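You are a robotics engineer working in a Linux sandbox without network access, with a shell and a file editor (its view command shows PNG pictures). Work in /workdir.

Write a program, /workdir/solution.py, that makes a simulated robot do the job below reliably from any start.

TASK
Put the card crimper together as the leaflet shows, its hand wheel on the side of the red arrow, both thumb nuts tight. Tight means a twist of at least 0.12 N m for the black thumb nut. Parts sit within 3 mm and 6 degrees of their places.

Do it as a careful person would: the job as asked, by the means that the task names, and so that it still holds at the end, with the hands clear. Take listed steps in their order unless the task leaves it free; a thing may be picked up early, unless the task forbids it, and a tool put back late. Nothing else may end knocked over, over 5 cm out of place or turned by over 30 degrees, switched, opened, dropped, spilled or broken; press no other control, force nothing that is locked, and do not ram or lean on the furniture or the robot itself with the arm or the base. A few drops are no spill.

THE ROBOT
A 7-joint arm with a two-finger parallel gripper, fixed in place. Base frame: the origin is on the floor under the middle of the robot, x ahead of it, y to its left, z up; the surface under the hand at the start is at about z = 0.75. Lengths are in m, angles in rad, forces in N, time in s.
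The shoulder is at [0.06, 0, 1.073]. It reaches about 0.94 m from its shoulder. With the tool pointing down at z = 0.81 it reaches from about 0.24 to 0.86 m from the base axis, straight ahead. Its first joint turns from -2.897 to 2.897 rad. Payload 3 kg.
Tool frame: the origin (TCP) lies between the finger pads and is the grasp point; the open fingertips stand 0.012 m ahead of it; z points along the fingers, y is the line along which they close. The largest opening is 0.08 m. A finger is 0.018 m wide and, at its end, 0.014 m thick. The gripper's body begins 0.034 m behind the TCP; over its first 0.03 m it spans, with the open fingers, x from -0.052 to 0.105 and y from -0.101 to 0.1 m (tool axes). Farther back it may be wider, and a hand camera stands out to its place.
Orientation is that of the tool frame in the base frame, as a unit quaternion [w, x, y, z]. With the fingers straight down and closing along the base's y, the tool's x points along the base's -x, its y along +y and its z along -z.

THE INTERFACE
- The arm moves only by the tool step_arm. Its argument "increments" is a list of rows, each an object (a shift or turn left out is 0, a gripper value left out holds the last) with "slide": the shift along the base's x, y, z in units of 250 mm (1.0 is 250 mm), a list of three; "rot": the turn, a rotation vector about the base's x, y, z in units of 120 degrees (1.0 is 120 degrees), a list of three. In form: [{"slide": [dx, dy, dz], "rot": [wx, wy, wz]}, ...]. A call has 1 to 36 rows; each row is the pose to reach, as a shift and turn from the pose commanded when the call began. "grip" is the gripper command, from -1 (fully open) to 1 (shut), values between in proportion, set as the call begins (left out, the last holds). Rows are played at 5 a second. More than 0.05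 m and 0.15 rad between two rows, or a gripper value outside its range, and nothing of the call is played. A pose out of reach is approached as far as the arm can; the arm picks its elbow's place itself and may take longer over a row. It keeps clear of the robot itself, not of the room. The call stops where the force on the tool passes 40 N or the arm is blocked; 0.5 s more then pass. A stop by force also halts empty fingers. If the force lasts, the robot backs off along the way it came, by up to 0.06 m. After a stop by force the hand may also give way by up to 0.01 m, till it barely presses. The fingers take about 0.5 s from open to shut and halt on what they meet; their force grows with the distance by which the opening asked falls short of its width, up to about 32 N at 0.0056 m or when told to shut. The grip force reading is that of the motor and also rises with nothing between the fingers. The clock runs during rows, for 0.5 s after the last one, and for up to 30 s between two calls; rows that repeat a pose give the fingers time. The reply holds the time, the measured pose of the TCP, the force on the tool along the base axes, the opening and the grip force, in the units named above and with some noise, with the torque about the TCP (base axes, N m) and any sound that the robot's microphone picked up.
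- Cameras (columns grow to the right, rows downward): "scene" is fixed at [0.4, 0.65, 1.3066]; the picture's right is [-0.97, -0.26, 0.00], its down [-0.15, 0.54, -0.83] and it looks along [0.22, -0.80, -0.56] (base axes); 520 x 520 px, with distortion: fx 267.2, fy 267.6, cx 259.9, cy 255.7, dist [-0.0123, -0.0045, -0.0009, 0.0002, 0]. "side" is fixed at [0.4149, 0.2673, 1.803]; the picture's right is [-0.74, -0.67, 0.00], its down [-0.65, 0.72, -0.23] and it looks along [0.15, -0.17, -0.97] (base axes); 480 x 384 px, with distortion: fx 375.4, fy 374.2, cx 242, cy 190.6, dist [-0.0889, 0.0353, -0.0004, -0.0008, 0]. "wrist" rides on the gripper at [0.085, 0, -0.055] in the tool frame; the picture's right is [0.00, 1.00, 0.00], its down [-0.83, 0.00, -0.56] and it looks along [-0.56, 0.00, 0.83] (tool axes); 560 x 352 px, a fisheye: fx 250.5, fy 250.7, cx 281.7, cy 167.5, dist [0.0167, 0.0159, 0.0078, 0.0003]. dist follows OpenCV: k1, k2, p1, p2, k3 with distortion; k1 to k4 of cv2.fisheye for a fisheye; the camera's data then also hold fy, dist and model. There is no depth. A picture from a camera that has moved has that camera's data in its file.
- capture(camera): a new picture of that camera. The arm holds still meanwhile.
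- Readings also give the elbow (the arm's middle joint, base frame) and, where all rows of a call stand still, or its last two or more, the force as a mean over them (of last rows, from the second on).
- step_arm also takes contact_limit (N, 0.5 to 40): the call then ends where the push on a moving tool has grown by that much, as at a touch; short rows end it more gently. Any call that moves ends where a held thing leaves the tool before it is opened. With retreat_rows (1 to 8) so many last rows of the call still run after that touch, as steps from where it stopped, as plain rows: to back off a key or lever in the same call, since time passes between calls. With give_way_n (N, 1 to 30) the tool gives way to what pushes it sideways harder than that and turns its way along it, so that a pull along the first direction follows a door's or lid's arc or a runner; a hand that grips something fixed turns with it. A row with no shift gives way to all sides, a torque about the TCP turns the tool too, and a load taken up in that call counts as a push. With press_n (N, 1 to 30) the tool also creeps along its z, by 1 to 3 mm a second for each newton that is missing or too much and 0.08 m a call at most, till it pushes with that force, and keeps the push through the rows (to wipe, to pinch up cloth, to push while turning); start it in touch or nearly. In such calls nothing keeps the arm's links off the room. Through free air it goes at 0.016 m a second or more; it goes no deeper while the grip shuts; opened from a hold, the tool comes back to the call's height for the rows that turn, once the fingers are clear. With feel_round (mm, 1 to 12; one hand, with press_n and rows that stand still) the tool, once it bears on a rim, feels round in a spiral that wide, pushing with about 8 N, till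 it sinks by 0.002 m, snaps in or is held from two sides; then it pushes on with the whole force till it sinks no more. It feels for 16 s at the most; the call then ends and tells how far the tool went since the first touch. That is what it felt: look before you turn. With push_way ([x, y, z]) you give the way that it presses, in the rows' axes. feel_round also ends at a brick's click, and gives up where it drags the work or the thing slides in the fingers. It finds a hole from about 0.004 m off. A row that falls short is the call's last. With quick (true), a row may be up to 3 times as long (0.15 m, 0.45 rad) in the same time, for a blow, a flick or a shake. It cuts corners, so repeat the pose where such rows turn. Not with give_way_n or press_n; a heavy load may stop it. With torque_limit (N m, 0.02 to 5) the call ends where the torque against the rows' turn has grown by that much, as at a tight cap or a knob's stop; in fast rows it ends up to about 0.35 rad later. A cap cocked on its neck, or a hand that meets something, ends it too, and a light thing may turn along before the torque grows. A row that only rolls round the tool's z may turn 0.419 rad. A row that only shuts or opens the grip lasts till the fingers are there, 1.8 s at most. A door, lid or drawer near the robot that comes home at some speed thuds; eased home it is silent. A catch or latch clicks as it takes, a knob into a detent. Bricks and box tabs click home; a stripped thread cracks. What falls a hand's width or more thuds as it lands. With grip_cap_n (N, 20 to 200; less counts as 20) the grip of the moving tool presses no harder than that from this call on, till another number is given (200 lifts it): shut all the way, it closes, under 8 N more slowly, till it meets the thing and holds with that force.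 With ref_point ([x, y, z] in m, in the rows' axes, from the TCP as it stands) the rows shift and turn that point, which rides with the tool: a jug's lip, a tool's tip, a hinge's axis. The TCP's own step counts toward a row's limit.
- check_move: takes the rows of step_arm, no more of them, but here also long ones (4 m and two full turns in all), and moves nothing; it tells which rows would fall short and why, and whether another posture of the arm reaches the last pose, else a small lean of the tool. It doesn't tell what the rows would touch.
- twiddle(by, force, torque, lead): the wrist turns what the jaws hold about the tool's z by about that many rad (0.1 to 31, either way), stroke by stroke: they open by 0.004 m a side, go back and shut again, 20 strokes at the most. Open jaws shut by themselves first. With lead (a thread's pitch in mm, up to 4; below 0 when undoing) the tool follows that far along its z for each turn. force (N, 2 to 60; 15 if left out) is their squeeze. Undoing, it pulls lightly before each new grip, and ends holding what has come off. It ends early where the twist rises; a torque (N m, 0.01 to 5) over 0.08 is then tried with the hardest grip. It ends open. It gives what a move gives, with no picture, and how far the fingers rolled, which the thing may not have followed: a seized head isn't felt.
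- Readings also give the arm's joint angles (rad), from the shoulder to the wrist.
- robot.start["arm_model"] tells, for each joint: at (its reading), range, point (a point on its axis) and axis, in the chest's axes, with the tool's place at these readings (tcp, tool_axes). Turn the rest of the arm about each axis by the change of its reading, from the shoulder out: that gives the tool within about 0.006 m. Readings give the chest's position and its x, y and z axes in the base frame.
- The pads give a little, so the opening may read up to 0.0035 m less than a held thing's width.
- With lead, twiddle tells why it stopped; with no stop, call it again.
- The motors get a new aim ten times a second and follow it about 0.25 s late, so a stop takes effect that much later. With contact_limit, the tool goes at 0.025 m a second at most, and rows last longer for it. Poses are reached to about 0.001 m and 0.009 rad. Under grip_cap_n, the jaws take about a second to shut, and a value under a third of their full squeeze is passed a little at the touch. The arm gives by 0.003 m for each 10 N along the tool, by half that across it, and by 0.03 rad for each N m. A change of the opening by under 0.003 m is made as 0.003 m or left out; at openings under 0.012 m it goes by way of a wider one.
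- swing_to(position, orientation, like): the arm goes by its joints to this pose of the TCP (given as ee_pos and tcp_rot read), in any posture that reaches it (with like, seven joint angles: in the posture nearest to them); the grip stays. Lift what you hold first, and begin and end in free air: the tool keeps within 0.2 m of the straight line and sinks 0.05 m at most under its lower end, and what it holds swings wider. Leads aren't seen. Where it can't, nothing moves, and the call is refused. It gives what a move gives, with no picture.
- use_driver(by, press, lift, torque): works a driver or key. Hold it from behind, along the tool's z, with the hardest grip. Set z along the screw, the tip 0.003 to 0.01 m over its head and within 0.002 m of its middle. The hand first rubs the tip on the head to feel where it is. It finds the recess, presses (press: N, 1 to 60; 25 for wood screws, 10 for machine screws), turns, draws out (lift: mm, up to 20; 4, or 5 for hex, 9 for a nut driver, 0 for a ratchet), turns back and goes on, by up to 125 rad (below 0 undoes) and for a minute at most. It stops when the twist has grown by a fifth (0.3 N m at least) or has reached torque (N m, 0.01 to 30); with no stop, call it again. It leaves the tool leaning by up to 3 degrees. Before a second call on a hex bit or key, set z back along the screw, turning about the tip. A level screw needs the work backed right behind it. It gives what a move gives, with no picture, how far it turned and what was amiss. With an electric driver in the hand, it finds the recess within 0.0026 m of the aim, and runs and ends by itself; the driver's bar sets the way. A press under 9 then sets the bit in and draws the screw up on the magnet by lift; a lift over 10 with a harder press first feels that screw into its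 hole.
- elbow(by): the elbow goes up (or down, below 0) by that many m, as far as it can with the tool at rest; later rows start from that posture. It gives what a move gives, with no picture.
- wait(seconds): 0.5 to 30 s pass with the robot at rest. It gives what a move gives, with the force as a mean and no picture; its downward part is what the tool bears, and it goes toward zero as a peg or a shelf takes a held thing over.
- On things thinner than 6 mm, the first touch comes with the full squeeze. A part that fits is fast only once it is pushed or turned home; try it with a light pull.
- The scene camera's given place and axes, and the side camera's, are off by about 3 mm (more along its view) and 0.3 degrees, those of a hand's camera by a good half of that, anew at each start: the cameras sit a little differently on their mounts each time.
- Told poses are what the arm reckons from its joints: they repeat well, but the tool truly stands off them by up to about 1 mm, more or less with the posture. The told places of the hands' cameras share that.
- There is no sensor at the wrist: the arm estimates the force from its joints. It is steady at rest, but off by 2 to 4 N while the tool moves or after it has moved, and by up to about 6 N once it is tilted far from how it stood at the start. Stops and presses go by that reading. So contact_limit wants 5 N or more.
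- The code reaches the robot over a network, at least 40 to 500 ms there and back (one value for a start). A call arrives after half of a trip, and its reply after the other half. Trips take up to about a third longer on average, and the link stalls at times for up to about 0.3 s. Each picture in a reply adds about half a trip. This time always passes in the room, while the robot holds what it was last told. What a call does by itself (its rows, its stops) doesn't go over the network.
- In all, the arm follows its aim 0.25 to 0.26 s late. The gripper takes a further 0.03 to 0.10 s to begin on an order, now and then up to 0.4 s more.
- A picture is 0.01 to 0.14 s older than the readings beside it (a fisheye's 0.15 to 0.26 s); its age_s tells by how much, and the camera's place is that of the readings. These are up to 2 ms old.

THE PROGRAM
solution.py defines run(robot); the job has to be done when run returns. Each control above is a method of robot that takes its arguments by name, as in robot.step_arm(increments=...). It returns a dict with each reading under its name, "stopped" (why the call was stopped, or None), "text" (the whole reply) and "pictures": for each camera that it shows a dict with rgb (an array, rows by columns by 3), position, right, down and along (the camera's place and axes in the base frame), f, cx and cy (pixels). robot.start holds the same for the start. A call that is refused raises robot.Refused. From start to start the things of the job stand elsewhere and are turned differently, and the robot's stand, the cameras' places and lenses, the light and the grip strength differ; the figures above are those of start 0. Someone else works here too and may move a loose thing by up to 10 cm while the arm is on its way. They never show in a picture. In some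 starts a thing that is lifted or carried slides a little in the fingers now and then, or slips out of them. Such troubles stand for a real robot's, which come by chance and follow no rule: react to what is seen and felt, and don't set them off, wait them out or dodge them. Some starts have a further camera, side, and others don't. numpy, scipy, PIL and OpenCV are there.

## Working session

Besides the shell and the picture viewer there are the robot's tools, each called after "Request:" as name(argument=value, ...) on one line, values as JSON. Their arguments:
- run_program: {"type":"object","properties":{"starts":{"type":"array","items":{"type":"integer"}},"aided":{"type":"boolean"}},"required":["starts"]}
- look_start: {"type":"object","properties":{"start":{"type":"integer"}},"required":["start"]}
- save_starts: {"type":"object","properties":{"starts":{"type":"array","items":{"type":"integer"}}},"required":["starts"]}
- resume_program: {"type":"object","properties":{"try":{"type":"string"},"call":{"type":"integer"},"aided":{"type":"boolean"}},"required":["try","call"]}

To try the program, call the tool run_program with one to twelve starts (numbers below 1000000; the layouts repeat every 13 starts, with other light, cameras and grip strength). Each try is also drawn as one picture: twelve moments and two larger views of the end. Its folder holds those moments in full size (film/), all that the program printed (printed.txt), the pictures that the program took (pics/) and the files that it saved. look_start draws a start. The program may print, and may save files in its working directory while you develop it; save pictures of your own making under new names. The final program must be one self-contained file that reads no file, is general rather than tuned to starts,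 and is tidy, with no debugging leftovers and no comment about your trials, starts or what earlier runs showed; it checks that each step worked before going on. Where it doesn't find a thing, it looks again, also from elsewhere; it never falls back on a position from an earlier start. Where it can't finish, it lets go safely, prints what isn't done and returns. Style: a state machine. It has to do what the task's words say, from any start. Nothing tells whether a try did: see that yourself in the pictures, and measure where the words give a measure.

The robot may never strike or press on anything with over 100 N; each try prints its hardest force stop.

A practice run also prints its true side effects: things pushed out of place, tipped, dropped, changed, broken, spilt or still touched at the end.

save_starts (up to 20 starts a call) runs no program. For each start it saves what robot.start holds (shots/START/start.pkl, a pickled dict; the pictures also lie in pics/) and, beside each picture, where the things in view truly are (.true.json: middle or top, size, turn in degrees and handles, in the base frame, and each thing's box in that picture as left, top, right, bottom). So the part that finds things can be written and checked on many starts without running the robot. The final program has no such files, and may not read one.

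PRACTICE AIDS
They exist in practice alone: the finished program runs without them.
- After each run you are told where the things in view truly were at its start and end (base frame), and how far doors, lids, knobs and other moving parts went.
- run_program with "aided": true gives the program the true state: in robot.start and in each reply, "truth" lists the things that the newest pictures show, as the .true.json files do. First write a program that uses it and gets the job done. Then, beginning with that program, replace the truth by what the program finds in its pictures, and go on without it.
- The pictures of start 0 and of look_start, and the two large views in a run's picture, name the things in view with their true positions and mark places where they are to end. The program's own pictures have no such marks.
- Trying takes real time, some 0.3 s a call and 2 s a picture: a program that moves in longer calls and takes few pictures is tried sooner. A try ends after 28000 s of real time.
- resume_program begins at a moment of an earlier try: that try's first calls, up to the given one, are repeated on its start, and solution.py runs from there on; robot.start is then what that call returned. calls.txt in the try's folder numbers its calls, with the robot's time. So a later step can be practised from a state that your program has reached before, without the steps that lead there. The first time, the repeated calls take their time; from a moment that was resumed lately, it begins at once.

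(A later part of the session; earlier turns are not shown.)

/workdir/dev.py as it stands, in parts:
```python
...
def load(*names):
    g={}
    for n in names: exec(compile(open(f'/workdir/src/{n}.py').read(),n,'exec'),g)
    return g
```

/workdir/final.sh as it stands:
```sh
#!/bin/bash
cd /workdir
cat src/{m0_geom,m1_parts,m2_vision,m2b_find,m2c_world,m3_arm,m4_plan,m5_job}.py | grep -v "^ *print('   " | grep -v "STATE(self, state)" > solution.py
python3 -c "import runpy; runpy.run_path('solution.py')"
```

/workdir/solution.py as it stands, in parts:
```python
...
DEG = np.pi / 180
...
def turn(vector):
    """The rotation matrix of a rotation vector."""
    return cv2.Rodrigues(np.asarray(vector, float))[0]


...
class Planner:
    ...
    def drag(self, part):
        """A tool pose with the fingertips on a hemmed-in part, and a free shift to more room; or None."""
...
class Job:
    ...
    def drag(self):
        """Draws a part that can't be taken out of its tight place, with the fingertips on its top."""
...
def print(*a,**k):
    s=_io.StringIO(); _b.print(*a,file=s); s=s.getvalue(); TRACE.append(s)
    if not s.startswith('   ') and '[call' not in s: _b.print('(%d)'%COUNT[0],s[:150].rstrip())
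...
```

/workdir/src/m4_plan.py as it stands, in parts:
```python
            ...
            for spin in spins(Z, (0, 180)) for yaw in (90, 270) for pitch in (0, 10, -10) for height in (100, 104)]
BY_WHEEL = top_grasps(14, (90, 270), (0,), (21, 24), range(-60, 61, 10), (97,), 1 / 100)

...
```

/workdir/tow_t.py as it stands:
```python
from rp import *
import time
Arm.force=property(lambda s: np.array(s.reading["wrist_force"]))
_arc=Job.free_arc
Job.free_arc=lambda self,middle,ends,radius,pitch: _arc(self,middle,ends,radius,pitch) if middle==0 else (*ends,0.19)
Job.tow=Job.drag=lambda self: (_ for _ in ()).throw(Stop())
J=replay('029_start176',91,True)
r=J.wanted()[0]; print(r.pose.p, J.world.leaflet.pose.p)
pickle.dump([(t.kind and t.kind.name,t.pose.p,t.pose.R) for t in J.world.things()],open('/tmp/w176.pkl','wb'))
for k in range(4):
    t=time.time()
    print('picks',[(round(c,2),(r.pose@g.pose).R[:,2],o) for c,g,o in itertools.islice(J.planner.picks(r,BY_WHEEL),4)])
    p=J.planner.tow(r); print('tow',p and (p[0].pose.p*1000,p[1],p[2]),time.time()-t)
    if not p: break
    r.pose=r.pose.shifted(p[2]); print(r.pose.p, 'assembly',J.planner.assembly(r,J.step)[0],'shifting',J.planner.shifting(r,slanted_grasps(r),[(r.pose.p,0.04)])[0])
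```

View /tmp/a.png

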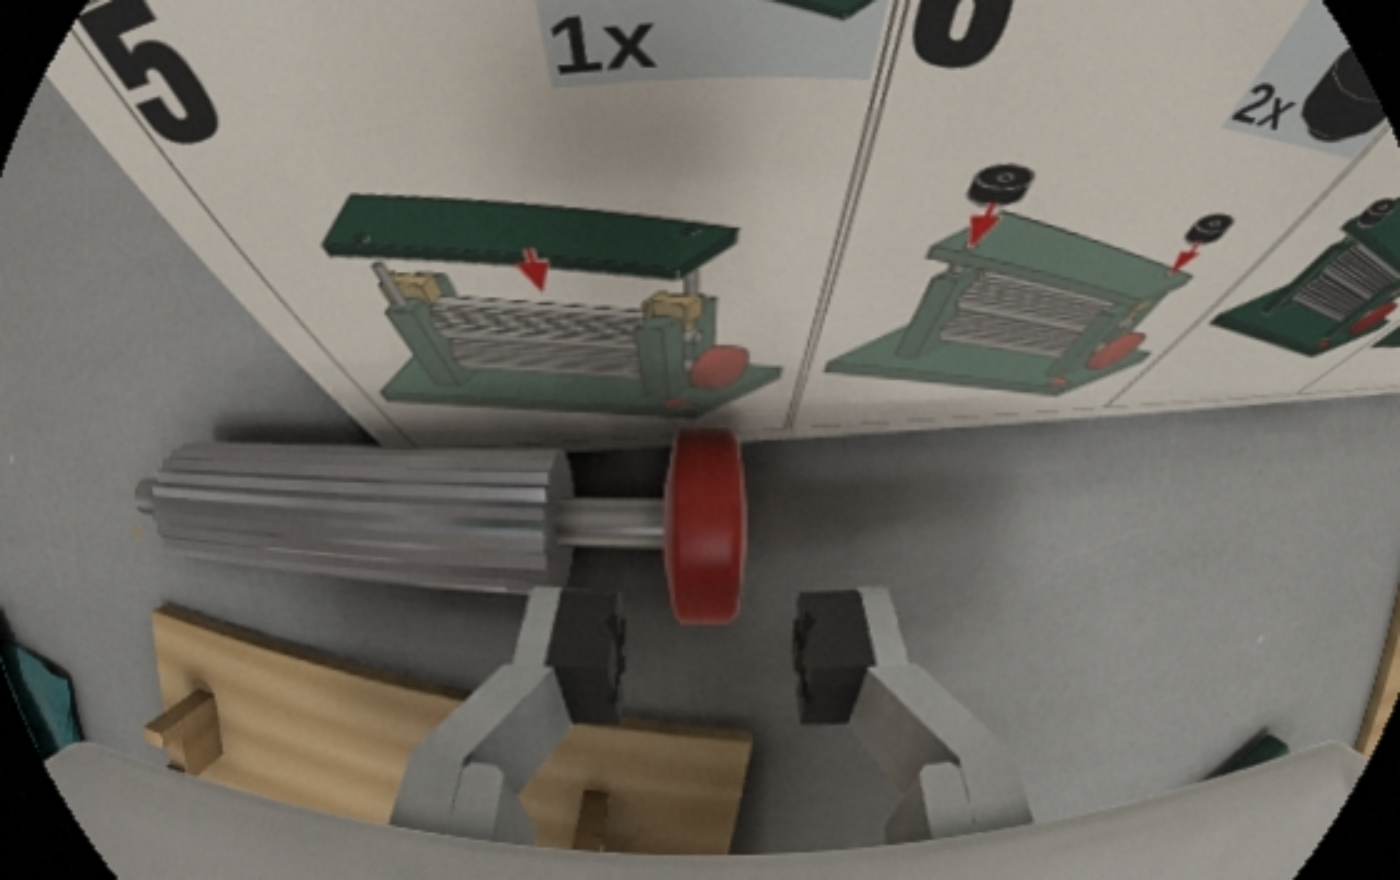

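```bash
cd /workdir && sed -i 's/^BY_WHEEL = top_grasps(14,/BY_WHEEL = top_grasps(18,/' src/m4_plan.py && OMP_NUM_THREADS=1 python3 tow_t.py 2>&1 | tail -30 | cut -c1-200; ./build.sh m0_geom m1_parts m2_vision m2b_find m2c_world m3_arm m4_plan m5_job dev_run dev_resume
```

```text
[0.401 0.83  0.769] [0.563 0.68  0.75 ]
picks [(7.31, array([ 0.407,  0.294, -0.865]), 0.034), (7.39, array([ 0.407,  0.294, -0.865]), 0.034), (7.71, array([ 0.407,  0.294, -0.865]), 0.034), (7.79, array([ 0.407,  0.294, -0.865]), 0.034)]
tow (array([ 97.   , -10.5  ,  18.187]), 0.034, array([ 0.013, -0.069,  0.   ])) 2.206747055053711
[0.414 0.762 0.769] assembly inf shifting 6.584374252281804
picks [(6.98, array([ 0.161,  0.078, -0.984]), 0.034), (6.98, array([ 0.161,  0.078, -0.984]), 0.034), (7.08, array([ 0.161,  0.078, -0.984]), 0.034), (7.08, array([ 0.161,  0.078, -0.984]), 0.034)]
tow (array([97.   , -3.647, 20.681]), 0.034, array([ 0.03 , -0.063,  0.   ])) 2.1089603900909424
[0.443 0.698 0.769] assembly 2.3254955618665414 shifting 0.750760359329093
picks [(6.47, array([ 0.029, -0.034, -0.999]), 0.034), (6.47, array([ 0.029, -0.034, -0.999]), 0.034), (6.97, array([ 0.029, -0.034, -0.999]), 0.034), (6.97, array([ 0.029, -0.034, -0.999]), 0.034)]
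tow (array([97.,  0., 21.]), 0.034, array([ 0.03 , -0.063,  0.   ])) 1.853902816772461
[0.473 0.635 0.769] assembly 1.7349975441402834 shifting 0.0006064181824660435
picks [(6.47, array([ 0.029, -0.034, -0.999]), 0.034), (6.47, array([ 0.029, -0.034, -0.999]), 0.034), (6.97, array([ 0.029, -0.034, -0.999]), 0.034), (6.97, array([ 0.029, -0.034, -0.999]), 0.034)]
tow None 9.283724308013916
```

Request:
resume_program(try="029_start176", call=61, aided=true)

```text
start 176: the program ran to its end; ended at 1134 s after 319 calls; force stops 0; side effects: none; picture: runs/031_start176/film.png
truly, at the start (base frame, m): crimper frame middle [0.422, 0.475, 0.82], turned -21.0 degrees; hand wheel roller middle [0.329, 0.765, 0.785], turned -57.0 degrees; plain roller middle [0.116, 0.663, 0.768], turned -64.0 degrees; brass pressure block middle [0.676, 0.305, 0.773], turned -54.0 degrees; brass pressure block middle [0.622, 0.262, 0.765], turned 32.0 degrees; crimper bridge middle [0.722, 0.37, 0.771], turned -51.0 degrees; black thumb nut middle [0.607, 0.325, 0.766], turned -51.0 degrees; black thumb nut middle [0.729, 0.269, 0.766], turned 32.0 degrees; bridge board middle [0.69, 0.345, 0.758], turned -51.0 degrees
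truly, at the end (base frame, m): crimper frame middle [0.422, 0.475, 0.82], turned -22.0 degrees; hand wheel roller middle [0.432, 0.471, 0.794], turned -22.0 degrees; plain roller middle [0.422, 0.474, 0.83], turned -22.0 degrees; brass pressure block middle [0.358, 0.501, 0.851], turned -21.0 degrees; brass pressure block middle [0.488, 0.449, 0.85], turned 159.0 degrees; crimper bridge middle [0.423, 0.476, 0.87], turned -22.0 degrees; black thumb nut middle [0.494, 0.467, 0.885], turned -14.0 degrees; black thumb nut middle [0.35, 0.483, 0.885], turned 61.0 degrees; bridge board middle [0.691, 0.345, 0.758], turned -51.0 degrees; crimper leaflet middle [0.632, 0.748, 0.883], turned -45.0 degrees
['wrist']
(319) The crimper is together and both thumb nuts are tight.
```

```bash
cd /workdir; sed -n 20,62p runs/031_start176/trace.txt | cut -c1-200; diff -r src_v6 src | grep -v "^Only" | cut -c1-170
```

```text
   fittings [0.17 0.72 0.14 0.13]
   fittings [0.07 0.09 0.03 1.47]
HAUL [call 41, t 198, cpu 18] 
CHOOSE [call 41, t 198, cpu 18] 
EXAMINE [call 41, t 198, cpu 18] 
   examine hand wheel roller 0.72 [400.67 830.09 769.58] [0.19 0.22 0.96]
CHOOSE [call 47, t 227, cpu 22] 
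TOW [call 47, t 227, cpu 22] 
   tow [ 12.64 -68.85   0.  ] [ 97.   -10.5   18.19] [ 0.41  0.29 -0.87]
   last look 0.77 [ 0.36 -0.03 -0.04 -0.66 -0.52  2.76]
   gap 0.0184 [-0.7 -2.2  0.3]
OVERVIEW [call 56, t 256, cpu 24] 
   frame 0.87 True [ 0.31  0.57 -0.71  0.05  1.12  0.93]
CALIBRATE [call 73, t 282, cpu 25] 
   found 0.87339765 0.879421555882115 mount [ 1.27 -1.12  0.41 -0.7  -2.11 -2.76]
    bridge 0.88 [722.99 371.54 768.86]
    hand wheel roller 0.69 [414.55 761.44 770.2 ]
    plain roller 0.59 [115.13 663.52 767.43]
    plain roller 0.41 [648.3  580.4  791.58]
    plain roller 0.38 [421.71  -0.68 770.08]
    plain roller 0.0 [522.73 722.35 771.78]
    plain roller 0.0 [670.07 577.92 778.94]
    plain roller 0.11 [885.25 693.43 774.54]
    brass block 0.78 [676.8  305.66 772.4 ]
    brass block 0.6 [622.5  262.04 764.01]
    thumb nut 0.81 [729.   269.5  766.17]
    thumb nut 0.89 [606.98 325.11 765.58]
    board 0.62 [292.71 743.47 749.52]
    board 0.66 [692.22 346.46 749.5 ]
   fittings [0.17 0.7  0.13 0.1 ]
   fittings [0.07 0.09 0.05 1.51]
HAUL [call 83, t 302, cpu 43] 
CHOOSE [call 83, t 302, cpu 43] 
EXAMINE [call 83, t 302, cpu 43] 
   examine hand wheel roller 0.76 [415.06 762.14 769.2 ] [-0.01  0.04  1.  ]
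   plan 5.26 True [45.96 -1.   10.75] [-0.21  0.33 -0.92] 0.052000000000000005 [0.3  0.36 0.77]
PICK [call 89, t 333, cpu 48] [ 1.13  1.03 -0.1   0.92  0.16  1.13 -0.82]
   last look 0.63 [-0.07  0.07  0.39 -6.37 -5.48 -1.68]
   gap 0.0356 [1.1 0.4 0.3]
SET_DOWN [call 96, t 351, cpu 48] 
   hold 1 [0.29 0.57 0.36] [ -0.14  -1.86   0.55  -2.32   5.35 -10.87]
CHOOSE [call 103, t 367, cpu 49] 
EXAMINE [call 103, t 367, cpu 49] 
diff -r src_v6/m3_arm.py src/m3_arm.py
54a55,62
>     def clearance(self, q, places):
>         """For each posture, how near the middle of the forearm and wrist comes to any of the places."""
>         p, R, points, axes = self.forward(q)
>         elbow, wrist, tool_axis = points[:, 3], points[:, 5], R[:, :, 2]
>         head = p + tool_axis * np.sum((wrist - p) * tool_axis, 1, keepdims=True)
>         middles = np.concatenate([np.linspace(elbow, wrist, 6), [wrist + 0.08 * axes[:, 5], head]])
>         return np.linalg.norm(middles[:, :, None] - places, axis=-1).min((0, 2), initial=np.inf)
> 
diff -r src_v6/m4_plan.py src/m4_plan.py
68a69
> BY_WHEEL = top_grasps(18, (90, 270), (0,), (21, 24), range(-60, 61, 10), (97,), 1 / 100)
280,282c281,284
<     def drag(self, part):
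<         """A tool pose with the fingertips on a hemmed-in part, and a free shift to more room; or None."""
<         world, frame = self.world, self.world.frame
---
>     def slide(self, part, tools, gap, along):
>         """One of the tool poses with a free shift over the table that takes the part to more room or
>         within easier reach; or None. The ways that are tried fan out from the direction along."""
>         world = self.world
284,288c286
<         top = part.pose @ part.shape.solids[0].mid * [1, 1, 0] + skin[:, 2].max() * Z
<         tools = [tip.shifted(top) for tip in tip_poses(frame)]
<         costs = (self.strains(tools, 0.05, relief)
<                  + [1 + t.R[2, 2] + self.crowding(t, [NEARLY_SHUT], relief) for t in tools])
<         tools = [tools[k] for k in np.argsort(costs) if np.isfinite(costs[k])]
---
>         middle, row = part.pose @ part.shape.solids[0].mid, [thing.pose.p for thing in [world.frame] + world.boards]
291c289,295
<             return sum(min(relief.top(top + shift, r) - TABLE_Z, 0.1) for r in (0.03, 0.05, 0.07, 0.09, 0.11))
---
>             beyond = max(np.hypot(*(middle + shift - self.kinematics.shoulder)[:2]) - EASY_REACH, 0)
>             return 2 * beyond + sum(min(relief.top(middle + shift, r) - TABLE_Z, 0.1)
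>                                     for r in (0.03, 0.05, 0.07, 0.09, 0.11))
> 
>         def gaps(way):
>             moved = skin + way[:, None] + 3 * MM * Z
>             return np.array([thing.shape.distance(thing.pose.inv @ moved).min() for thing in world.things(part)])
293c297,298
<         shifts = [frame.pose.R @ (spin @ X) * length
---
>         least = np.minimum(gaps(np.zeros((1, 3))), 0) - 1 * MM
>         shifts = [spin @ unit(along * [1, 1, 0]) * length
297,300c302
<             if cramp(shift) > cramp(0) - 0.02 or np.linalg.norm(top + shift - frame.pose.p) > NEAR:
<                 continue
<             if any(t.shape.distance(t.pose.inv @ (skin + way[:, None] + 3 * MM * Z)).min() < -1 * MM
<                    for t in world.things(part)):
---
>             if cramp(shift) > cramp(0) - 0.02 or np.linalg.norm(middle + shift - row, axis=1).min() > NEAR:
302c304
<             for tool in tools:
---
>             for tool in tools if np.all(gaps(way) > least) else ():
304c306
<                 if (all(np.isfinite(self.crowding(stage, [NEARLY_SHUT], relief)) for stage in stages)
---
>                 if (all(np.isfinite(self.crowding(stage, [gap], relief)) for stage in stages)
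306a309,326
>         return None
> 
>     def drag(self, part):
>         """A tool pose with the fingertips on a hemmed-in part, and a free shift to more room; or None."""
>         frame, relief = self.world.frame, self.world.relief(part.pose.p, part)
>         top = part.pose @ part.shape.solids[0].mid * [1, 1, 0] + (part.pose @ part.shape.skin)[:, 2].max() * Z
>         tools = [tip.shifted(top) for tip in tip_poses(frame)]
>         costs = (self.strains(tools, 0.05, relief)
>                  + [1 + t.R[2, 2] + self.crowding(t, [NEARLY_SHUT], relief) for t in tools])
>         tools = [tools[k] for k in np.argsort(costs) if np.isfinite(costs[k])]
>         return self.slide(part, tools, NEARLY_SHUT, frame.pose.R[:, 0])
> 
>     def tow(self, roller):
>         """A grasp of the roller's wheel, the opening for it and a free shift to a better place; or None."""
>         for _, grasp, opening in itertools.islice(self.picks(roller, BY_WHEEL), 6):
>             plan = self.slide(roller, [roller.pose @ grasp.pose], grasp.width, roller.pose.R[:, 0])
>             if plan:
>                 return grasp, opening, plan[1]
diff -r src_v6/m5_job.py src/m5_job.py
9a10
> STATION_HEIGHTS, CAMERA_ROOM, HALF_PAIR = (0.31, 0.27, 0.23, 0.19), 0.13, 0.03
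18a20,21
>         self.fixed_cameras = np.array([picture["position"] for name, picture in robot.start["pictures"].items()
>                                        if name != "wrist"]).reshape(-1, 3)
68c71
<     def station(self, bearing, radius, pitch):
---
>     def station(self, bearing, radius, height, pitch):
71c74
<         return Pose(hub * [1, 1, 0] + (radius * np.cos(bearing), radius * np.sin(bearing), TABLE_Z + 0.31),
---
>         return Pose(hub * [1, 1, 0] + (radius * np.cos(bearing), radius * np.sin(bearing), TABLE_Z + height),
73a77,88
>     def free_arc(self, middle, ends, radius, pitch):
>         """The first and last bearing and the height of an arc of stations that keeps the arm off the fixed cameras.
>         It stops short of a camera, or passes under one that hangs close to its middle."""
>         kinematics, bearings = self.arm.kinematics, np.linspace(*ends, 61)
>         for height in STATION_HEIGHTS:
>             postures = kinematics.solve([self.station(bearing, radius, height, pitch) for bearing in bearings])[0]
>             barred = bearings[kinematics.clearance(postures, self.fixed_cameras) < CAMERA_ROOM]
>             if np.all(np.abs(barred - middle) * radius > 0.12):
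>                 before, after = barred[barred < middle], barred[barred > middle]
>                 return before.max(initial=ends[0]), after.min(initial=ends[1]), height
>         return *ends, STATION_HEIGHTS[-1]
> 
85,86c100,102
<         for bearing in self.in_turn((np.arange(-60, 91, 30) - 10 * (self.troubles % 3)) * DEG):
<             self.travel(self.station(bearing, 0.52, 5))
---
>         first, last, height = self.free_arc(0, (np.array([-60, 90]) - 10 * (self.troubles % 3)) * DEG, 0.52, 5)
>         for bearing in self.in_turn(np.linspace(first, last, 6)):
>             self.travel(self.station(bearing, 0.52, height, 5))
96c112,114
<         radius = np.clip(np.hypot(*reach[:2]), 0.6, 0.7) - nearer
---
>         middle, distance = heading(reach), np.clip(np.hypot(*reach[:2]), 0.6, 0.7)
>         radius = distance - nearer
>         first, last, height = self.free_arc(middle, middle + np.array([-0.39, 0.39]) / distance, radius, pitch)
99,100c117,118
<         for bearing in self.in_turn(heading(reach) + np.linspace(-0.36, 0.36, 4) / (radius + nearer)):
<             tool = self.station(bearing, radius, pitch)
---
>         for bearing in self.in_turn(np.linspace(first + HALF_PAIR / distance, last - HALF_PAIR / distance, 4)):
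>             tool = self.station(bearing, radius, height, pitch)
102c120
<             for side in self.in_turn(bearing + np.array([-1, 1]) * 0.03) - bearing:
---
>             for side in self.in_turn(bearing + np.array([-1, 1]) * HALF_PAIR) - bearing:
154c172,187
<         return self.examine if self.part else self.drag
---
>         return self.examine if self.part else self.tow if self.step.kind is WHEEL_KIND else self.drag
> 
>     def tow(self):
>         """Draws a hand wheel roller that can't be lifted from where it lies over the table, by its wheel."""
>         arm, self.part = self.arm, self.wanted()[0]
>         plan = self.shifts < MOST_SHIFTS and self.planner.tow(self.part)
>         if not plan:
>             return self.drag
>         self.grasp, self.opening, shift = plan
>         self.shifts += 1
>         print('   tow', shift * 1000, self.grasp.pose.p * 1000, (self.part.pose @ self.grasp.pose).R[:, 2])
>         self.approach()
>         insist(arm.line(arm.pose.shifted(shift), 4 * MM))
>         arm.grip(self.opening)
>         arm.rise(OVER_STUDS)
>         return self.overview
```

View /workdir/runs/031_start176/film.png

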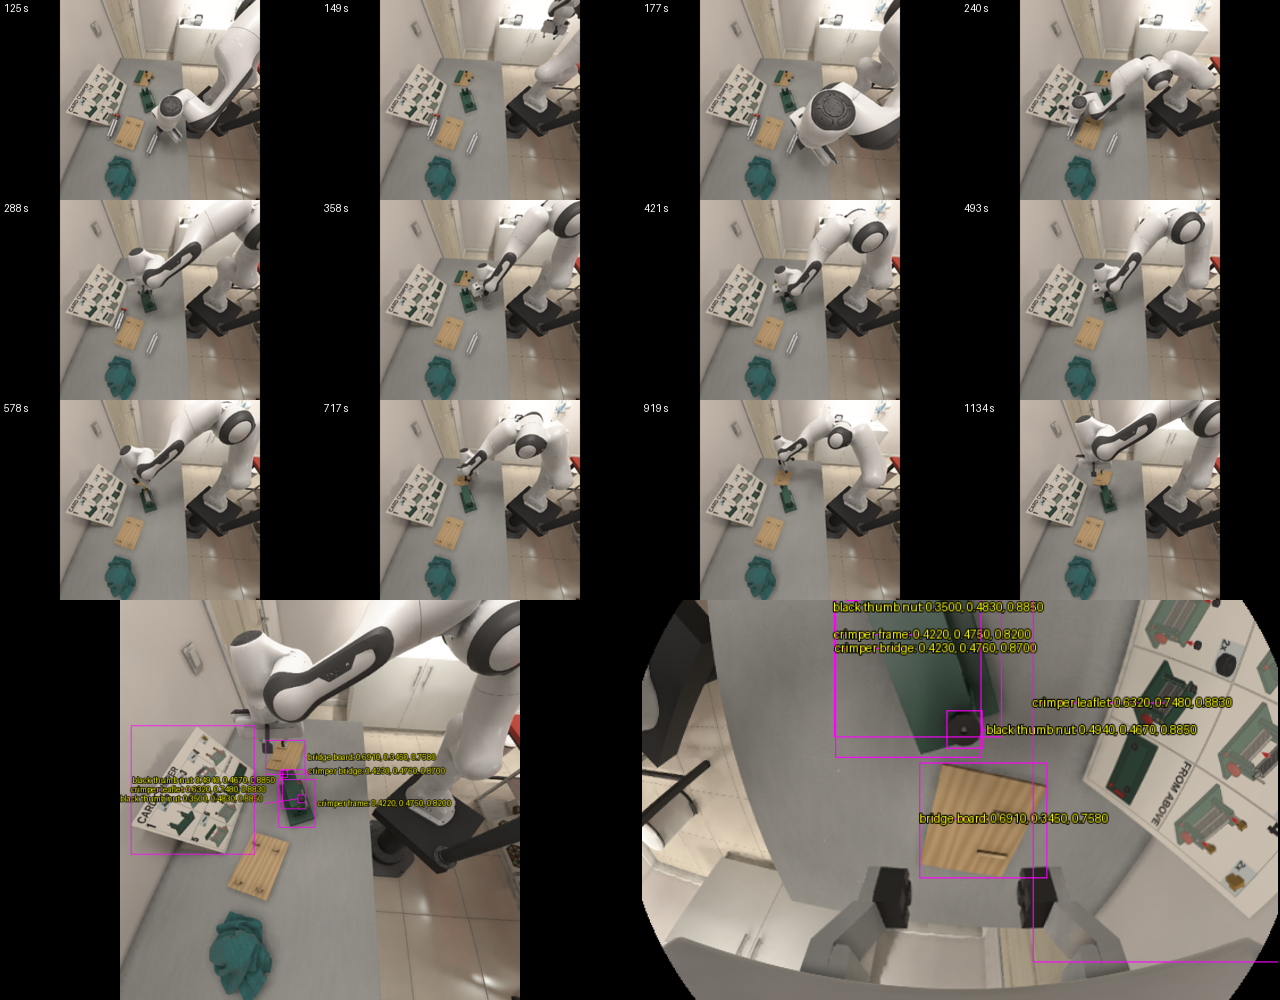

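```bash
cd /workdir && ./final.sh && cat > drag_t.py <<'EOF'
import runpy,pickle,numpy as np
start=pickle.load(open('runs/028_start173/log.pkl','rb'))['start']
def plans(f):
    G=runpy.run_path(f); P,T,turn,Z,DEG=G['Pose'],G['Thing'],G['turn'],G['Z'],G['DEG']
    K=G['Kinematics'](start); out=[]
    for yaw in (-9,91):
        w=G['World'](); F=P((0.6,0.07,0.75),turn(Z*yaw*DEG)); w.frame=T(G['FRAME_KIND'],G['FRAME'],F)
        w.mounted=[T(s.kind,s.kind.shape,F@s.seat) for s in G['leaflet_steps']()[:5]]
        for kind,p in (('NUT_KIND',(0,46,23)),('NUT_KIND',(96,0,23)),('NUT_KIND',(-60,-48,23)),('NUT_KIND',(20,70,8.5)),('BLOCK_KIND',(30,-45,29.5)),('BLOCK_KIND',(-96,20,29.5))):
            k=G[kind]; part=T(k,k.shape,F@P(np.array(p)/1000)); w.loose=[part]
            r=G['Planner'](K,w).drag(part); out.append((yaw,kind,p,r and (r[1]*1000).round().tolist()))
    return out
for a,b in zip(plans('final_v6.py'),plans('solution.py')): print(a, 'same' if a==b else 'NOW %s'%(b[3],))
EOF
OMP_NUM_THREADS=1 python3 drag_t.py; awk 'length > 120' solution.py; grep -n "print(" solution.py; grep -n -i "truth\|open(\|pickle\|STATE(" solution.py; wc -l solution.py; md5sum solution.py; cp solution.py final_v8.py; cp -r src src_v8
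```

```text
(-9, 'NUT_KIND', (0, 46, 23), [41.0, 91.0, 0.0]) same
(-9, 'NUT_KIND', (96, 0, 23), None) same
(-9, 'NUT_KIND', (-60, -48, 23), [-16.0, -99.0, 0.0]) same
(-9, 'NUT_KIND', (20, 70, 8.5), [-10.0, 99.0, 0.0]) same
(-9, 'BLOCK_KIND', (30, -45, 29.5), [-16.0, -99.0, 0.0]) NOW [-41.0, -91.0, 0.0]
(-9, 'BLOCK_KIND', (-96, 20, 29.5), None) same
(91, 'NUT_KIND', (0, 46, 23), None) same
(91, 'NUT_KIND', (96, 0, 23), None) same
(91, 'NUT_KIND', (-60, -48, 23), [61.0, -34.0, 0.0]) same
(91, 'NUT_KIND', (20, 70, 8.5), [-96.0, -28.0, 0.0]) same
(91, 'BLOCK_KIND', (30, -45, 29.5), [61.0, -34.0, 0.0]) same
(91, 'BLOCK_KIND', (-96, 20, 29.5), None) same
1518:                print(f"{state.__name__}: {trouble}")
1885:        print(f"verify: {step.name} is not home")
1914:            print("The crimper is together and both thumb nuts are tight.")
1917:            print("Not done: " + ", ".join(left + ["the last check of the thumb nuts"]))
1516:                state = state()
1953 solution.py
abec15466222301feec15edfff33ca3f  solution.py
```

Request:
run_program(starts=[178,179,180,181,182,183,184,185,186,187,188,189])

```text
start 178: the program ran to its end; ended at 855 s after 289 calls; force stops 0; side effects: none; picture: runs/032_start178/film.png
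truly, at the start (base frame, m): crimper frame middle [0.61, 0.05, 0.82], turned -97.0 degrees; hand wheel roller middle [0.721, 0.347, 0.785], turned -81.0 degrees; plain roller middle [0.636, 0.344, 0.785], turned -81.0 degrees; brass pressure block middle [0.546, -0.221, 0.759], turned -94.0 degrees; brass pressure block middle [0.645, -0.256, 0.773], turned 155.0 degrees; crimper bridge middle [0.708, -0.22, 0.771], turned -90.0 degrees; black thumb nut middle [0.639, -0.132, 0.766], turned -96.0 degrees; black thumb nut middle [0.579, -0.308, 0.76], turned 134.0 degrees
truly, at the end (base frame, m): crimper frame middle [0.61, 0.05, 0.82], turned -97.0 degrees; hand wheel roller middle [0.609, 0.039, 0.794], turned -97.0 degrees; plain roller middle [0.61, 0.05, 0.83], turned -97.0 degrees; brass pressure block middle [0.618, 0.12, 0.851], turned 83.0 degrees; brass pressure block middle [0.6, -0.02, 0.851], turned 83.0 degrees; crimper bridge middle [0.609, 0.049, 0.871], turned 83.0 degrees; black thumb nut middle [0.62, -0.022, 0.885], turned -167.0 degrees; black thumb nut middle [0.6, 0.122, 0.885], turned -51.0 degrees; crimper leaflet middle [0.877, -0.006, 0.883], turned -92.0 degrees; bridge board middle [0.668, -0.22, 0.758], turned -90.0 degrees
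The crimper is together and both thumb nuts are tight.

start 179: the program ran to its end; ended at 1067 s after 370 calls; force stops 0; side effects: none; picture: runs/032_start179/film.png
truly, at the start (base frame, m): crimper frame middle [0.545, 0.117, 0.82], turned 91.0 degrees; hand wheel roller middle [0.714, 0.413, 0.785], turned -94.0 degrees; plain roller middle [0.631, 0.43, 0.785], turned -94.0 degrees; brass pressure block middle [0.587, -0.137, 0.773], turned 141.0 degrees; brass pressure block middle [0.762, -0.113, 0.765], turned 78.0 degrees; crimper bridge middle [0.702, -0.138, 0.771], turned -89.0 degrees; black thumb nut middle [0.638, -0.022, 0.761], turned 19.0 degrees; black thumb nut middle [0.62, -0.188, 0.766], turned -129.0 degrees; bridge board middle [0.662, -0.139, 0.758], turned -89.0 degrees
truly, at the end (base frame, m): crimper frame middle [0.545, 0.117, 0.82], turned 91.0 degrees; hand wheel roller middle [0.544, 0.128, 0.794], turned 91.0 degrees; plain roller middle [0.545, 0.117, 0.83], turned -89.0 degrees; brass pressure block middle [0.543, 0.187, 0.851], turned 91.0 degrees; brass pressure block middle [0.546, 0.047, 0.851], turned 91.0 degrees; crimper bridge middle [0.545, 0.118, 0.871], turned -89.0 degrees; black thumb nut middle [0.565, 0.047, 0.885], turned 46.0 degrees; black thumb nut middle [0.524, 0.187, 0.885], turned -53.0 degrees; roller cradle middle [0.672, 0.417, 0.769], turned -94.0 degrees
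pick: the plain roller has slipped out
align: stopped in row 6: the held thing left the tool; the commanded pose is now the measured one
The crimper is together and both thumb nuts are tight.

start 180: the program ran to its end; ended at 880 s after 306 calls; force stops 0; side effects: none; picture: runs/032_start180/film.png
truly, at the start (base frame, m): crimper frame middle [0.609, 0.1, 0.82], turned 102.0 degrees; hand wheel roller middle [0.708, 0.39, 0.785], turned -89.0 degrees; plain roller middle [0.623, 0.399, 0.785], turned -89.0 degrees; brass pressure block middle [0.546, -0.155, 0.759], turned 69.0 degrees; brass pressure block middle [0.681, -0.322, 0.759], turned 10.0 degrees; crimper bridge middle [0.707, -0.173, 0.771], turned -92.0 degrees; black thumb nut middle [0.629, -0.144, 0.766], turned -165.0 degrees; black thumb nut middle [0.589, -0.254, 0.766], turned -122.0 degrees
truly, at the end (base frame, m): crimper frame middle [0.609, 0.1, 0.82], turned 102.0 degrees; hand wheel roller middle [0.607, 0.112, 0.794], turned 102.0 degrees; plain roller middle [0.609, 0.101, 0.83], turned -78.0 degrees; brass pressure block middle [0.623, 0.032, 0.851], turned 103.0 degrees; brass pressure block middle [0.594, 0.169, 0.851], turned -78.0 degrees; crimper bridge middle [0.608, 0.101, 0.871], turned -78.0 degrees; black thumb nut middle [0.642, 0.036, 0.885], turned -179.0 degrees; black thumb nut middle [0.576, 0.165, 0.885], turned -86.0 degrees; roller cradle middle [0.666, 0.39, 0.769], turned -89.0 degrees; crimper leaflet middle [0.882, -0.015, 0.883], turned -94.0 degrees
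The crimper is together and both thumb nuts are tight.

start 181: the program ran to its end; ended at 882 s after 304 calls; force stops 0; side effects: none; picture: runs/032_start181/film.png
truly, at the start (base frame, m): crimper frame middle [0.381, 0.458, 0.82], turned 82.0 degrees; hand wheel roller middle [0.33, 0.769, 0.785], turned -35.0 degrees; plain roller middle [0.134, 0.608, 0.768], turned 141.0 degrees; brass pressure block middle [0.71, 0.3, 0.773], turned -159.0 degrees; brass pressure block middle [0.594, 0.454, 0.773], turned 105.0 degrees; crimper bridge middle [0.704, 0.402, 0.771], turned -55.0 degrees; black thumb nut middle [0.614, 0.393, 0.766], turned 162.0 degrees; black thumb nut middle [0.666, 0.282, 0.766], turned 71.0 degrees; bridge board middle [0.671, 0.379, 0.758], turned -55.0 degrees
truly, at the end (base frame, m): crimper frame middle [0.381, 0.456, 0.82], turned 82.0 degrees; hand wheel roller middle [0.382, 0.467, 0.794], turned 82.0 degrees; plain roller middle [0.38, 0.457, 0.83], turned 82.0 degrees; brass pressure block middle [0.371, 0.387, 0.851], turned -98.0 degrees; brass pressure block middle [0.391, 0.526, 0.851], turned 82.0 degrees; crimper bridge middle [0.382, 0.456, 0.871], turned -98.0 degrees; black thumb nut middle [0.372, 0.528, 0.885], turned 79.0 degrees; black thumb nut middle [0.39, 0.384, 0.885], turned -126.0 degrees; roller cradle middle [0.306, 0.735, 0.769], turned -35.0 degrees; crimper leaflet middle [0.568, 0.792, 0.883], turned -42.0 degrees; bridge board middle [0.671, 0.379, 0.758], turned -55.0 degrees
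pick: the thumb nut has moved
The crimper is together and both thumb nuts are tight.

start 182: the program ran to its end; ended at 949 s after 310 calls; force stops 0; side effects: none; picture: runs/032_start182/film.png
truly, at the start (base frame, m): crimper frame middle [0.638, 0.068, 0.82], turned -9.0 degrees; hand wheel roller middle [0.758, 0.336, 0.785], turned -99.0 degrees; plain roller middle [0.619, 0.357, 0.774], turned -10.0 degrees; brass pressure block middle [0.685, -0.277, 0.773], turned 71.0 degrees; brass pressure block middle [0.723, -0.125, 0.773], turned -106.0 degrees; crimper bridge middle [0.778, -0.213, 0.771], turned -92.0 degrees; black thumb nut middle [0.626, -0.221, 0.758], turned 98.0 degrees; black thumb nut middle [0.659, -0.055, 0.758], turned -74.0 degrees; bridge board middle [0.738, -0.211, 0.758], turned -92.0 degrees
truly, at the end (base frame, m): crimper frame middle [0.638, 0.068, 0.82], turned -9.0 degrees; hand wheel roller middle [0.65, 0.066, 0.794], turned -9.0 degrees; plain roller middle [0.639, 0.069, 0.83], turned -9.0 degrees; brass pressure block middle [0.708, 0.056, 0.851], turned 171.0 degrees; brass pressure block middle [0.569, 0.079, 0.851], turned -9.0 degrees; crimper bridge middle [0.638, 0.068, 0.871], turned 171.0 degrees; black thumb nut middle [0.566, 0.061, 0.885], turned -165.0 degrees; black thumb nut middle [0.711, 0.076, 0.885], turned -31.0 degrees; crimper leaflet middle [0.929, 0.185, 0.883], turned -91.0 degrees; roller cradle middle [0.717, 0.344, 0.769], turned -100.0 degrees; bridge board middle [0.738, -0.211, 0.758], turned -92.0 degrees
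pick: the plain roller has moved
The crimper is together and both thumb nuts are tight.

start 183: the program ran to its end; ended at 831 s after 287 calls; force stops 0; side effects: none; picture: runs/032_start183/film.png
truly, at the start (base frame, m): crimper frame middle [0.474, -0.396, 0.82], turned -66.0 degrees; hand wheel roller middle [0.811, -0.214, 0.776], turned -8.0 degrees; plain roller middle [0.7, -0.113, 0.776], turned -128.0 degrees; brass pressure block middle [0.339, -0.549, 0.773], turned -140.0 degrees; brass pressure block middle [0.319, -0.591, 0.773], turned 140.0 degrees; crimper bridge middle [0.383, -0.626, 0.771], turned -132.0 degrees; black thumb nut middle [0.377, -0.506, 0.766], turned -132.0 degrees; black thumb nut middle [0.239, -0.594, 0.762], turned -175.0 degrees; roller cradle middle [0.721, -0.189, 0.769], turned -142.0 degrees
truly, at the end (base frame, m): crimper frame middle [0.474, -0.395, 0.82], turned -66.0 degrees; hand wheel roller middle [0.478, -0.406, 0.794], turned -66.0 degrees; plain roller middle [0.474, -0.396, 0.83], turned -67.0 degrees; brass pressure block middle [0.502, -0.459, 0.851], turned -67.0 degrees; brass pressure block middle [0.446, -0.331, 0.851], turned 114.0 degrees; crimper bridge middle [0.475, -0.395, 0.871], turned -66.0 degrees; black thumb nut middle [0.519, -0.452, 0.885], turned 155.0 degrees; black thumb nut middle [0.428, -0.339, 0.885], turned 107.0 degrees; crimper leaflet middle [0.638, -0.66, 0.883], turned -138.0 degrees; bridge board middle [0.353, -0.6, 0.758], turned -132.0 degrees; roller cradle middle [0.721, -0.189, 0.769], turned -142.0 degrees
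The crimper is together and both thumb nuts are tight.

start 184: the program ran to its end; ended at 957 s after 322 calls; force stops 0; side effects: none; picture: runs/032_start184/film.png
truly, at the start (base frame, m): crimper frame middle [0.64, 0.006, 0.82], turned -151.0 degrees; hand wheel roller middle [0.752, 0.358, 0.776], turned 47.0 degrees; plain roller middle [0.627, 0.31, 0.785], turned -92.0 degrees; brass pressure block middle [0.577, -0.259, 0.765], turned -82.0 degrees; brass pressure block middle [0.623, -0.248, 0.773], turned -82.0 degrees; crimper bridge middle [0.708, -0.22, 0.771], turned -90.0 degrees; black thumb nut middle [0.607, -0.142, 0.766], turned -135.0 degrees; black thumb nut middle [0.623, -0.305, 0.766], turned -90.0 degrees; roller cradle middle [0.669, 0.298, 0.769], turned -92.0 degrees; teal t-shirt middle [0.675, 0.581, 0.782], its own corners (two of the hem, then the upper outer ends) [[0.754, 0.585, 0.751], [0.682, 0.577, 0.751], [0.626, 0.679, 0.751], [0.73, 0.504, 0.751]], the middle of its top edge [0.591, 0.604, 0.755], 20% lying open
truly, at the end (base frame, m): crimper frame middle [0.639, 0.006, 0.82], turned -151.0 degrees; hand wheel roller middle [0.63, 0.0, 0.794], turned -151.0 degrees; plain roller middle [0.639, 0.005, 0.83], turned -151.0 degrees; brass pressure block middle [0.7, 0.04, 0.851], turned 30.0 degrees; brass pressure block middle [0.578, -0.028, 0.851], turned 29.0 degrees; crimper bridge middle [0.639, 0.006, 0.871], turned -151.0 degrees; black thumb nut middle [0.691, 0.056, 0.885], turned 71.0 degrees; black thumb nut middle [0.588, -0.045, 0.885], turned -82.0 degrees; bridge board middle [0.668, -0.22, 0.758], turned -90.0 degrees; crimper leaflet middle [0.924, 0.005, 0.883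], turned -92.0 degrees
pick: the brass block has moved
The crimper is together and both thumb nuts are tight.

start 185: the program ran to its end; ended at 1000 s after 336 calls; force stops 0; side effects: none; picture: runs/032_start185/film.png
truly, at the start (base frame, m): crimper frame middle [0.671, 0.196, 0.82], turned 91.0 degrees; hand wheel roller middle [0.721, 0.463, 0.785], turned -80.0 degrees; plain roller middle [0.598, 0.476, 0.776], turned 155.0 degrees; brass pressure block middle [0.568, -0.031, 0.759], turned -94.0 degrees; brass pressure block middle [0.668, -0.172, 0.773], turned 147.0 degrees; crimper bridge middle [0.727, -0.078, 0.771], turned -92.0 degrees; black thumb nut middle [0.684, 0.052, 0.758], turned 178.0 degrees; black thumb nut middle [0.648, 0.056, 0.763], turned -9.0 degrees
truly, at the end (base frame, m): crimper frame middle [0.67, 0.196, 0.82], turned 91.0 degrees; hand wheel roller middle [0.671, 0.206, 0.794], turned 91.0 degrees; plain roller middle [0.67, 0.196, 0.83], turned 91.0 degrees; brass pressure block middle [0.672, 0.126, 0.851], turned -89.0 degrees; brass pressure block middle [0.669, 0.267, 0.851], turned -89.0 degrees; crimper bridge middle [0.67, 0.197, 0.871], turned -89.0 degrees; black thumb nut middle [0.65, 0.266, 0.885], turned -122.0 degrees; black thumb nut middle [0.691, 0.127, 0.885], turned 132.0 degrees; roller cradle middle [0.679, 0.457, 0.769], turned -80.0 degrees; crimper leaflet middle [0.933, 0.172, 0.883], turned -91.0 degrees
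The crimper is together and both thumb nuts are tight.

start 186: the program ran to its end; ended at 833 s after 268 calls; force stops 0; side effects: none; picture: runs/032_start186/film.png
truly, at the start (base frame, m): crimper frame middle [0.565, 0.006, 0.82], turned 169.0 degrees; hand wheel roller middle [0.8, 0.203, 0.771], turned -84.0 degrees; plain roller middle [0.565, 0.244, 0.773], turned 32.0 degrees; brass pressure block middle [0.703, -0.391, 0.765], turned -52.0 degrees; brass pressure block middle [0.61, -0.204, 0.773], turned 114.0 degrees; crimper bridge middle [0.71, -0.25, 0.771], turned -94.0 degrees; black thumb nut middle [0.595, -0.254, 0.766], turned -67.0 degrees; black thumb nut middle [0.616, -0.302, 0.766], turned 80.0 degrees
truly, at the end (base frame, m): crimper frame middle [0.564, 0.006, 0.82], turned 168.0 degrees; hand wheel roller middle [0.552, 0.008, 0.794], turned 168.0 degrees; plain roller middle [0.564, 0.007, 0.83], turned 168.0 degrees; brass pressure block middle [0.633, -0.008, 0.851], turned -11.0 degrees; brass pressure block middle [0.496, 0.02, 0.851], turned 168.0 degrees; crimper bridge middle [0.564, 0.005, 0.871], turned 168.0 degrees; black thumb nut middle [0.492, 0.002, 0.885], turned -36.0 degrees; black thumb nut middle [0.636, 0.011, 0.885], turned -89.0 degrees; roller cradle middle [0.667, 0.216, 0.769], turned -90.0 degrees; bridge board middle [0.67, -0.247, 0.758], turned -94.0 degrees
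The crimper is together and both thumb nuts are tight.

start 187: the program ran to its end; ended at 913 s after 327 calls; force stops 0; side effects: none; picture: runs/032_start187/film.png
truly, at the start (base frame, m): crimper frame middle [0.476, 0.608, 0.82], turned 62.0 degrees; hand wheel roller middle [0.318, 0.842, 0.785], turned -67.0 degrees; plain roller middle [0.223, 0.786, 0.776], turned -100.0 degrees; brass pressure block middle [0.579, 0.337, 0.762], turned 40.0 degrees; brass pressure block middle [0.596, 0.424, 0.773], turned -137.0 degrees; crimper bridge middle [0.656, 0.486, 0.771], turned -45.0 degrees; black thumb nut middle [0.56, 0.498, 0.766], turned -164.0 degrees; black thumb nut middle [0.661, 0.385, 0.766], turned 79.0 degrees
truly, at the end (base frame, m): crimper frame middle [0.453, 0.578, 0.82], turned 63.0 degrees; hand wheel roller middle [0.459, 0.588, 0.794], turned 63.0 degrees; plain roller middle [0.453, 0.578, 0.83], turned -117.0 degrees; brass pressure block middle [0.422, 0.516, 0.851], turned 63.0 degrees; brass pressure block middle [0.485, 0.641, 0.851], turned 63.0 degrees; crimper bridge middle [0.453, 0.579, 0.871], turned 63.0 degrees; black thumb nut middle [0.439, 0.507, 0.885], turned -80.0 degrees; black thumb nut middle [0.468, 0.649, 0.885], turned 99.0 degrees; crimper leaflet middle [0.642, 0.803, 0.883], turned -44.0 degrees; bridge board middle [0.628, 0.458, 0.758], turned -45.0 degrees; roller cradle middle [0.278, 0.826, 0.769], turned -67.0 degrees
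The crimper is together and both thumb nuts are tight.

start 188: the program ran to its end; ended at 1038 s after 340 calls; force stops 0; side effects: none; picture: runs/032_start188/film.png
truly, at the start (base frame, m): crimper frame middle [0.57, 0.005, 0.82], turned -15.0 degrees; hand wheel roller middle [0.725, 0.233, 0.785], turned -96.0 degrees; plain roller middle [0.642, 0.252, 0.785], turned -96.0 degrees; brass pressure block middle [0.701, -0.151, 0.765], turned 1.0 degrees; brass pressure block middle [0.645, -0.309, 0.773], turned 18.0 degrees; crimper bridge middle [0.712, -0.312, 0.771], turned -111.0 degrees; black thumb nut middle [0.662, -0.203, 0.766], turned -111.0 degrees; black thumb nut middle [0.574, -0.312, 0.76], turned 139.0 degrees; roller cradle middle [0.683, 0.238, 0.769], turned -96.0 degrees
truly, at the end (base frame, m): crimper frame middle [0.569, 0.006, 0.82], turned -15.0 degrees; hand wheel roller middle [0.579, 0.003, 0.794], turned -15.0 degrees; plain roller middle [0.57, 0.006, 0.83], turned -15.0 degrees; brass pressure block middle [0.502, 0.024, 0.851], turned 165.0 degrees; brass pressure block middle [0.637, -0.013, 0.851], turned -15.0 degrees; crimper bridge middle [0.569, 0.005, 0.871], turned -15.0 degrees; black thumb nut middle [0.497, 0.006, 0.885], turned 173.0 degrees; black thumb nut middle [0.642, 0.006, 0.885], turned 54.0 degrees; crimper leaflet middle [0.915, -0.039, 0.883], turned -92.0 degrees; roller cradle middle [0.683, 0.238, 0.769], turned -96.0 degrees; bridge board middle [0.674, -0.298, 0.758], turned -110.0 degrees
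align: stopped in row 8: the held thing left the tool; the commanded pose is now the measured one
The crimper is together and both thumb nuts are tight.

start 189: the program ran to its end; ended at 1007 s after 348 calls; force stops 0; side effects: none; picture: runs/032_start189/film.png
truly, at the start (base frame, m): crimper frame middle [0.422, 0.475, 0.82], turned -21.0 degrees; hand wheel roller middle [0.329, 0.765, 0.785], turned -57.0 degrees; plain roller middle [0.116, 0.663, 0.768], turned -64.0 degrees; brass pressure block middle [0.676, 0.305, 0.773], turned -54.0 degrees; brass pressure block middle [0.622, 0.262, 0.765], turned 32.0 degrees; crimper bridge middle [0.722, 0.37, 0.771], turned -51.0 degrees; black thumb nut middle [0.607, 0.325, 0.766], turned -51.0 degrees; black thumb nut middle [0.729, 0.269, 0.766], turned 32.0 degrees
truly, at the end (base frame, m): crimper frame middle [0.422, 0.475, 0.82], turned -22.0 degrees; hand wheel roller middle [0.431, 0.471, 0.794], turned -22.0 degrees; plain roller middle [0.422, 0.475, 0.83], turned -22.0 degrees; brass pressure block middle [0.487, 0.449, 0.851], turned -22.0 degrees; brass pressure block middle [0.357, 0.501, 0.851], turned -21.0 degrees; crimper bridge middle [0.422, 0.476, 0.871], turned 158.0 degrees; black thumb nut middle [0.35, 0.483, 0.885], turned -74.0 degrees; black thumb nut middle [0.494, 0.467, 0.885], turned -155.0 degrees; crimper leaflet middle [0.627, 0.745, 0.883], turned -44.0 degrees; bridge board middle [0.69, 0.345, 0.758], turned -51.0 degrees
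pick: the brass block has moved
align: stopped in row 15: the held thing left the tool; the commanded pose is now the measured one
The crimper is together and both thumb nuts are tight.
```

```bash
cd /workdir && md5sum solution.py final_v8.py && python -c "import ast;ast.parse(open('solution.py').read());print('ok')" && ls runs | tail -14 && ls runs/032_start179
```

```text
abec15466222301feec15edfff33ca3f  solution.py
abec15466222301feec15edfff33ca3f  final_v8.py
ok
030_start176
031_start176
032_start178
032_start179
032_start180
032_start181
032_start182
032_start183
032_start184
032_start185
032_start186
032_start187
032_start188
032_start189
calls.txt
film
film.png
pics
printed.txt
solution.py
```

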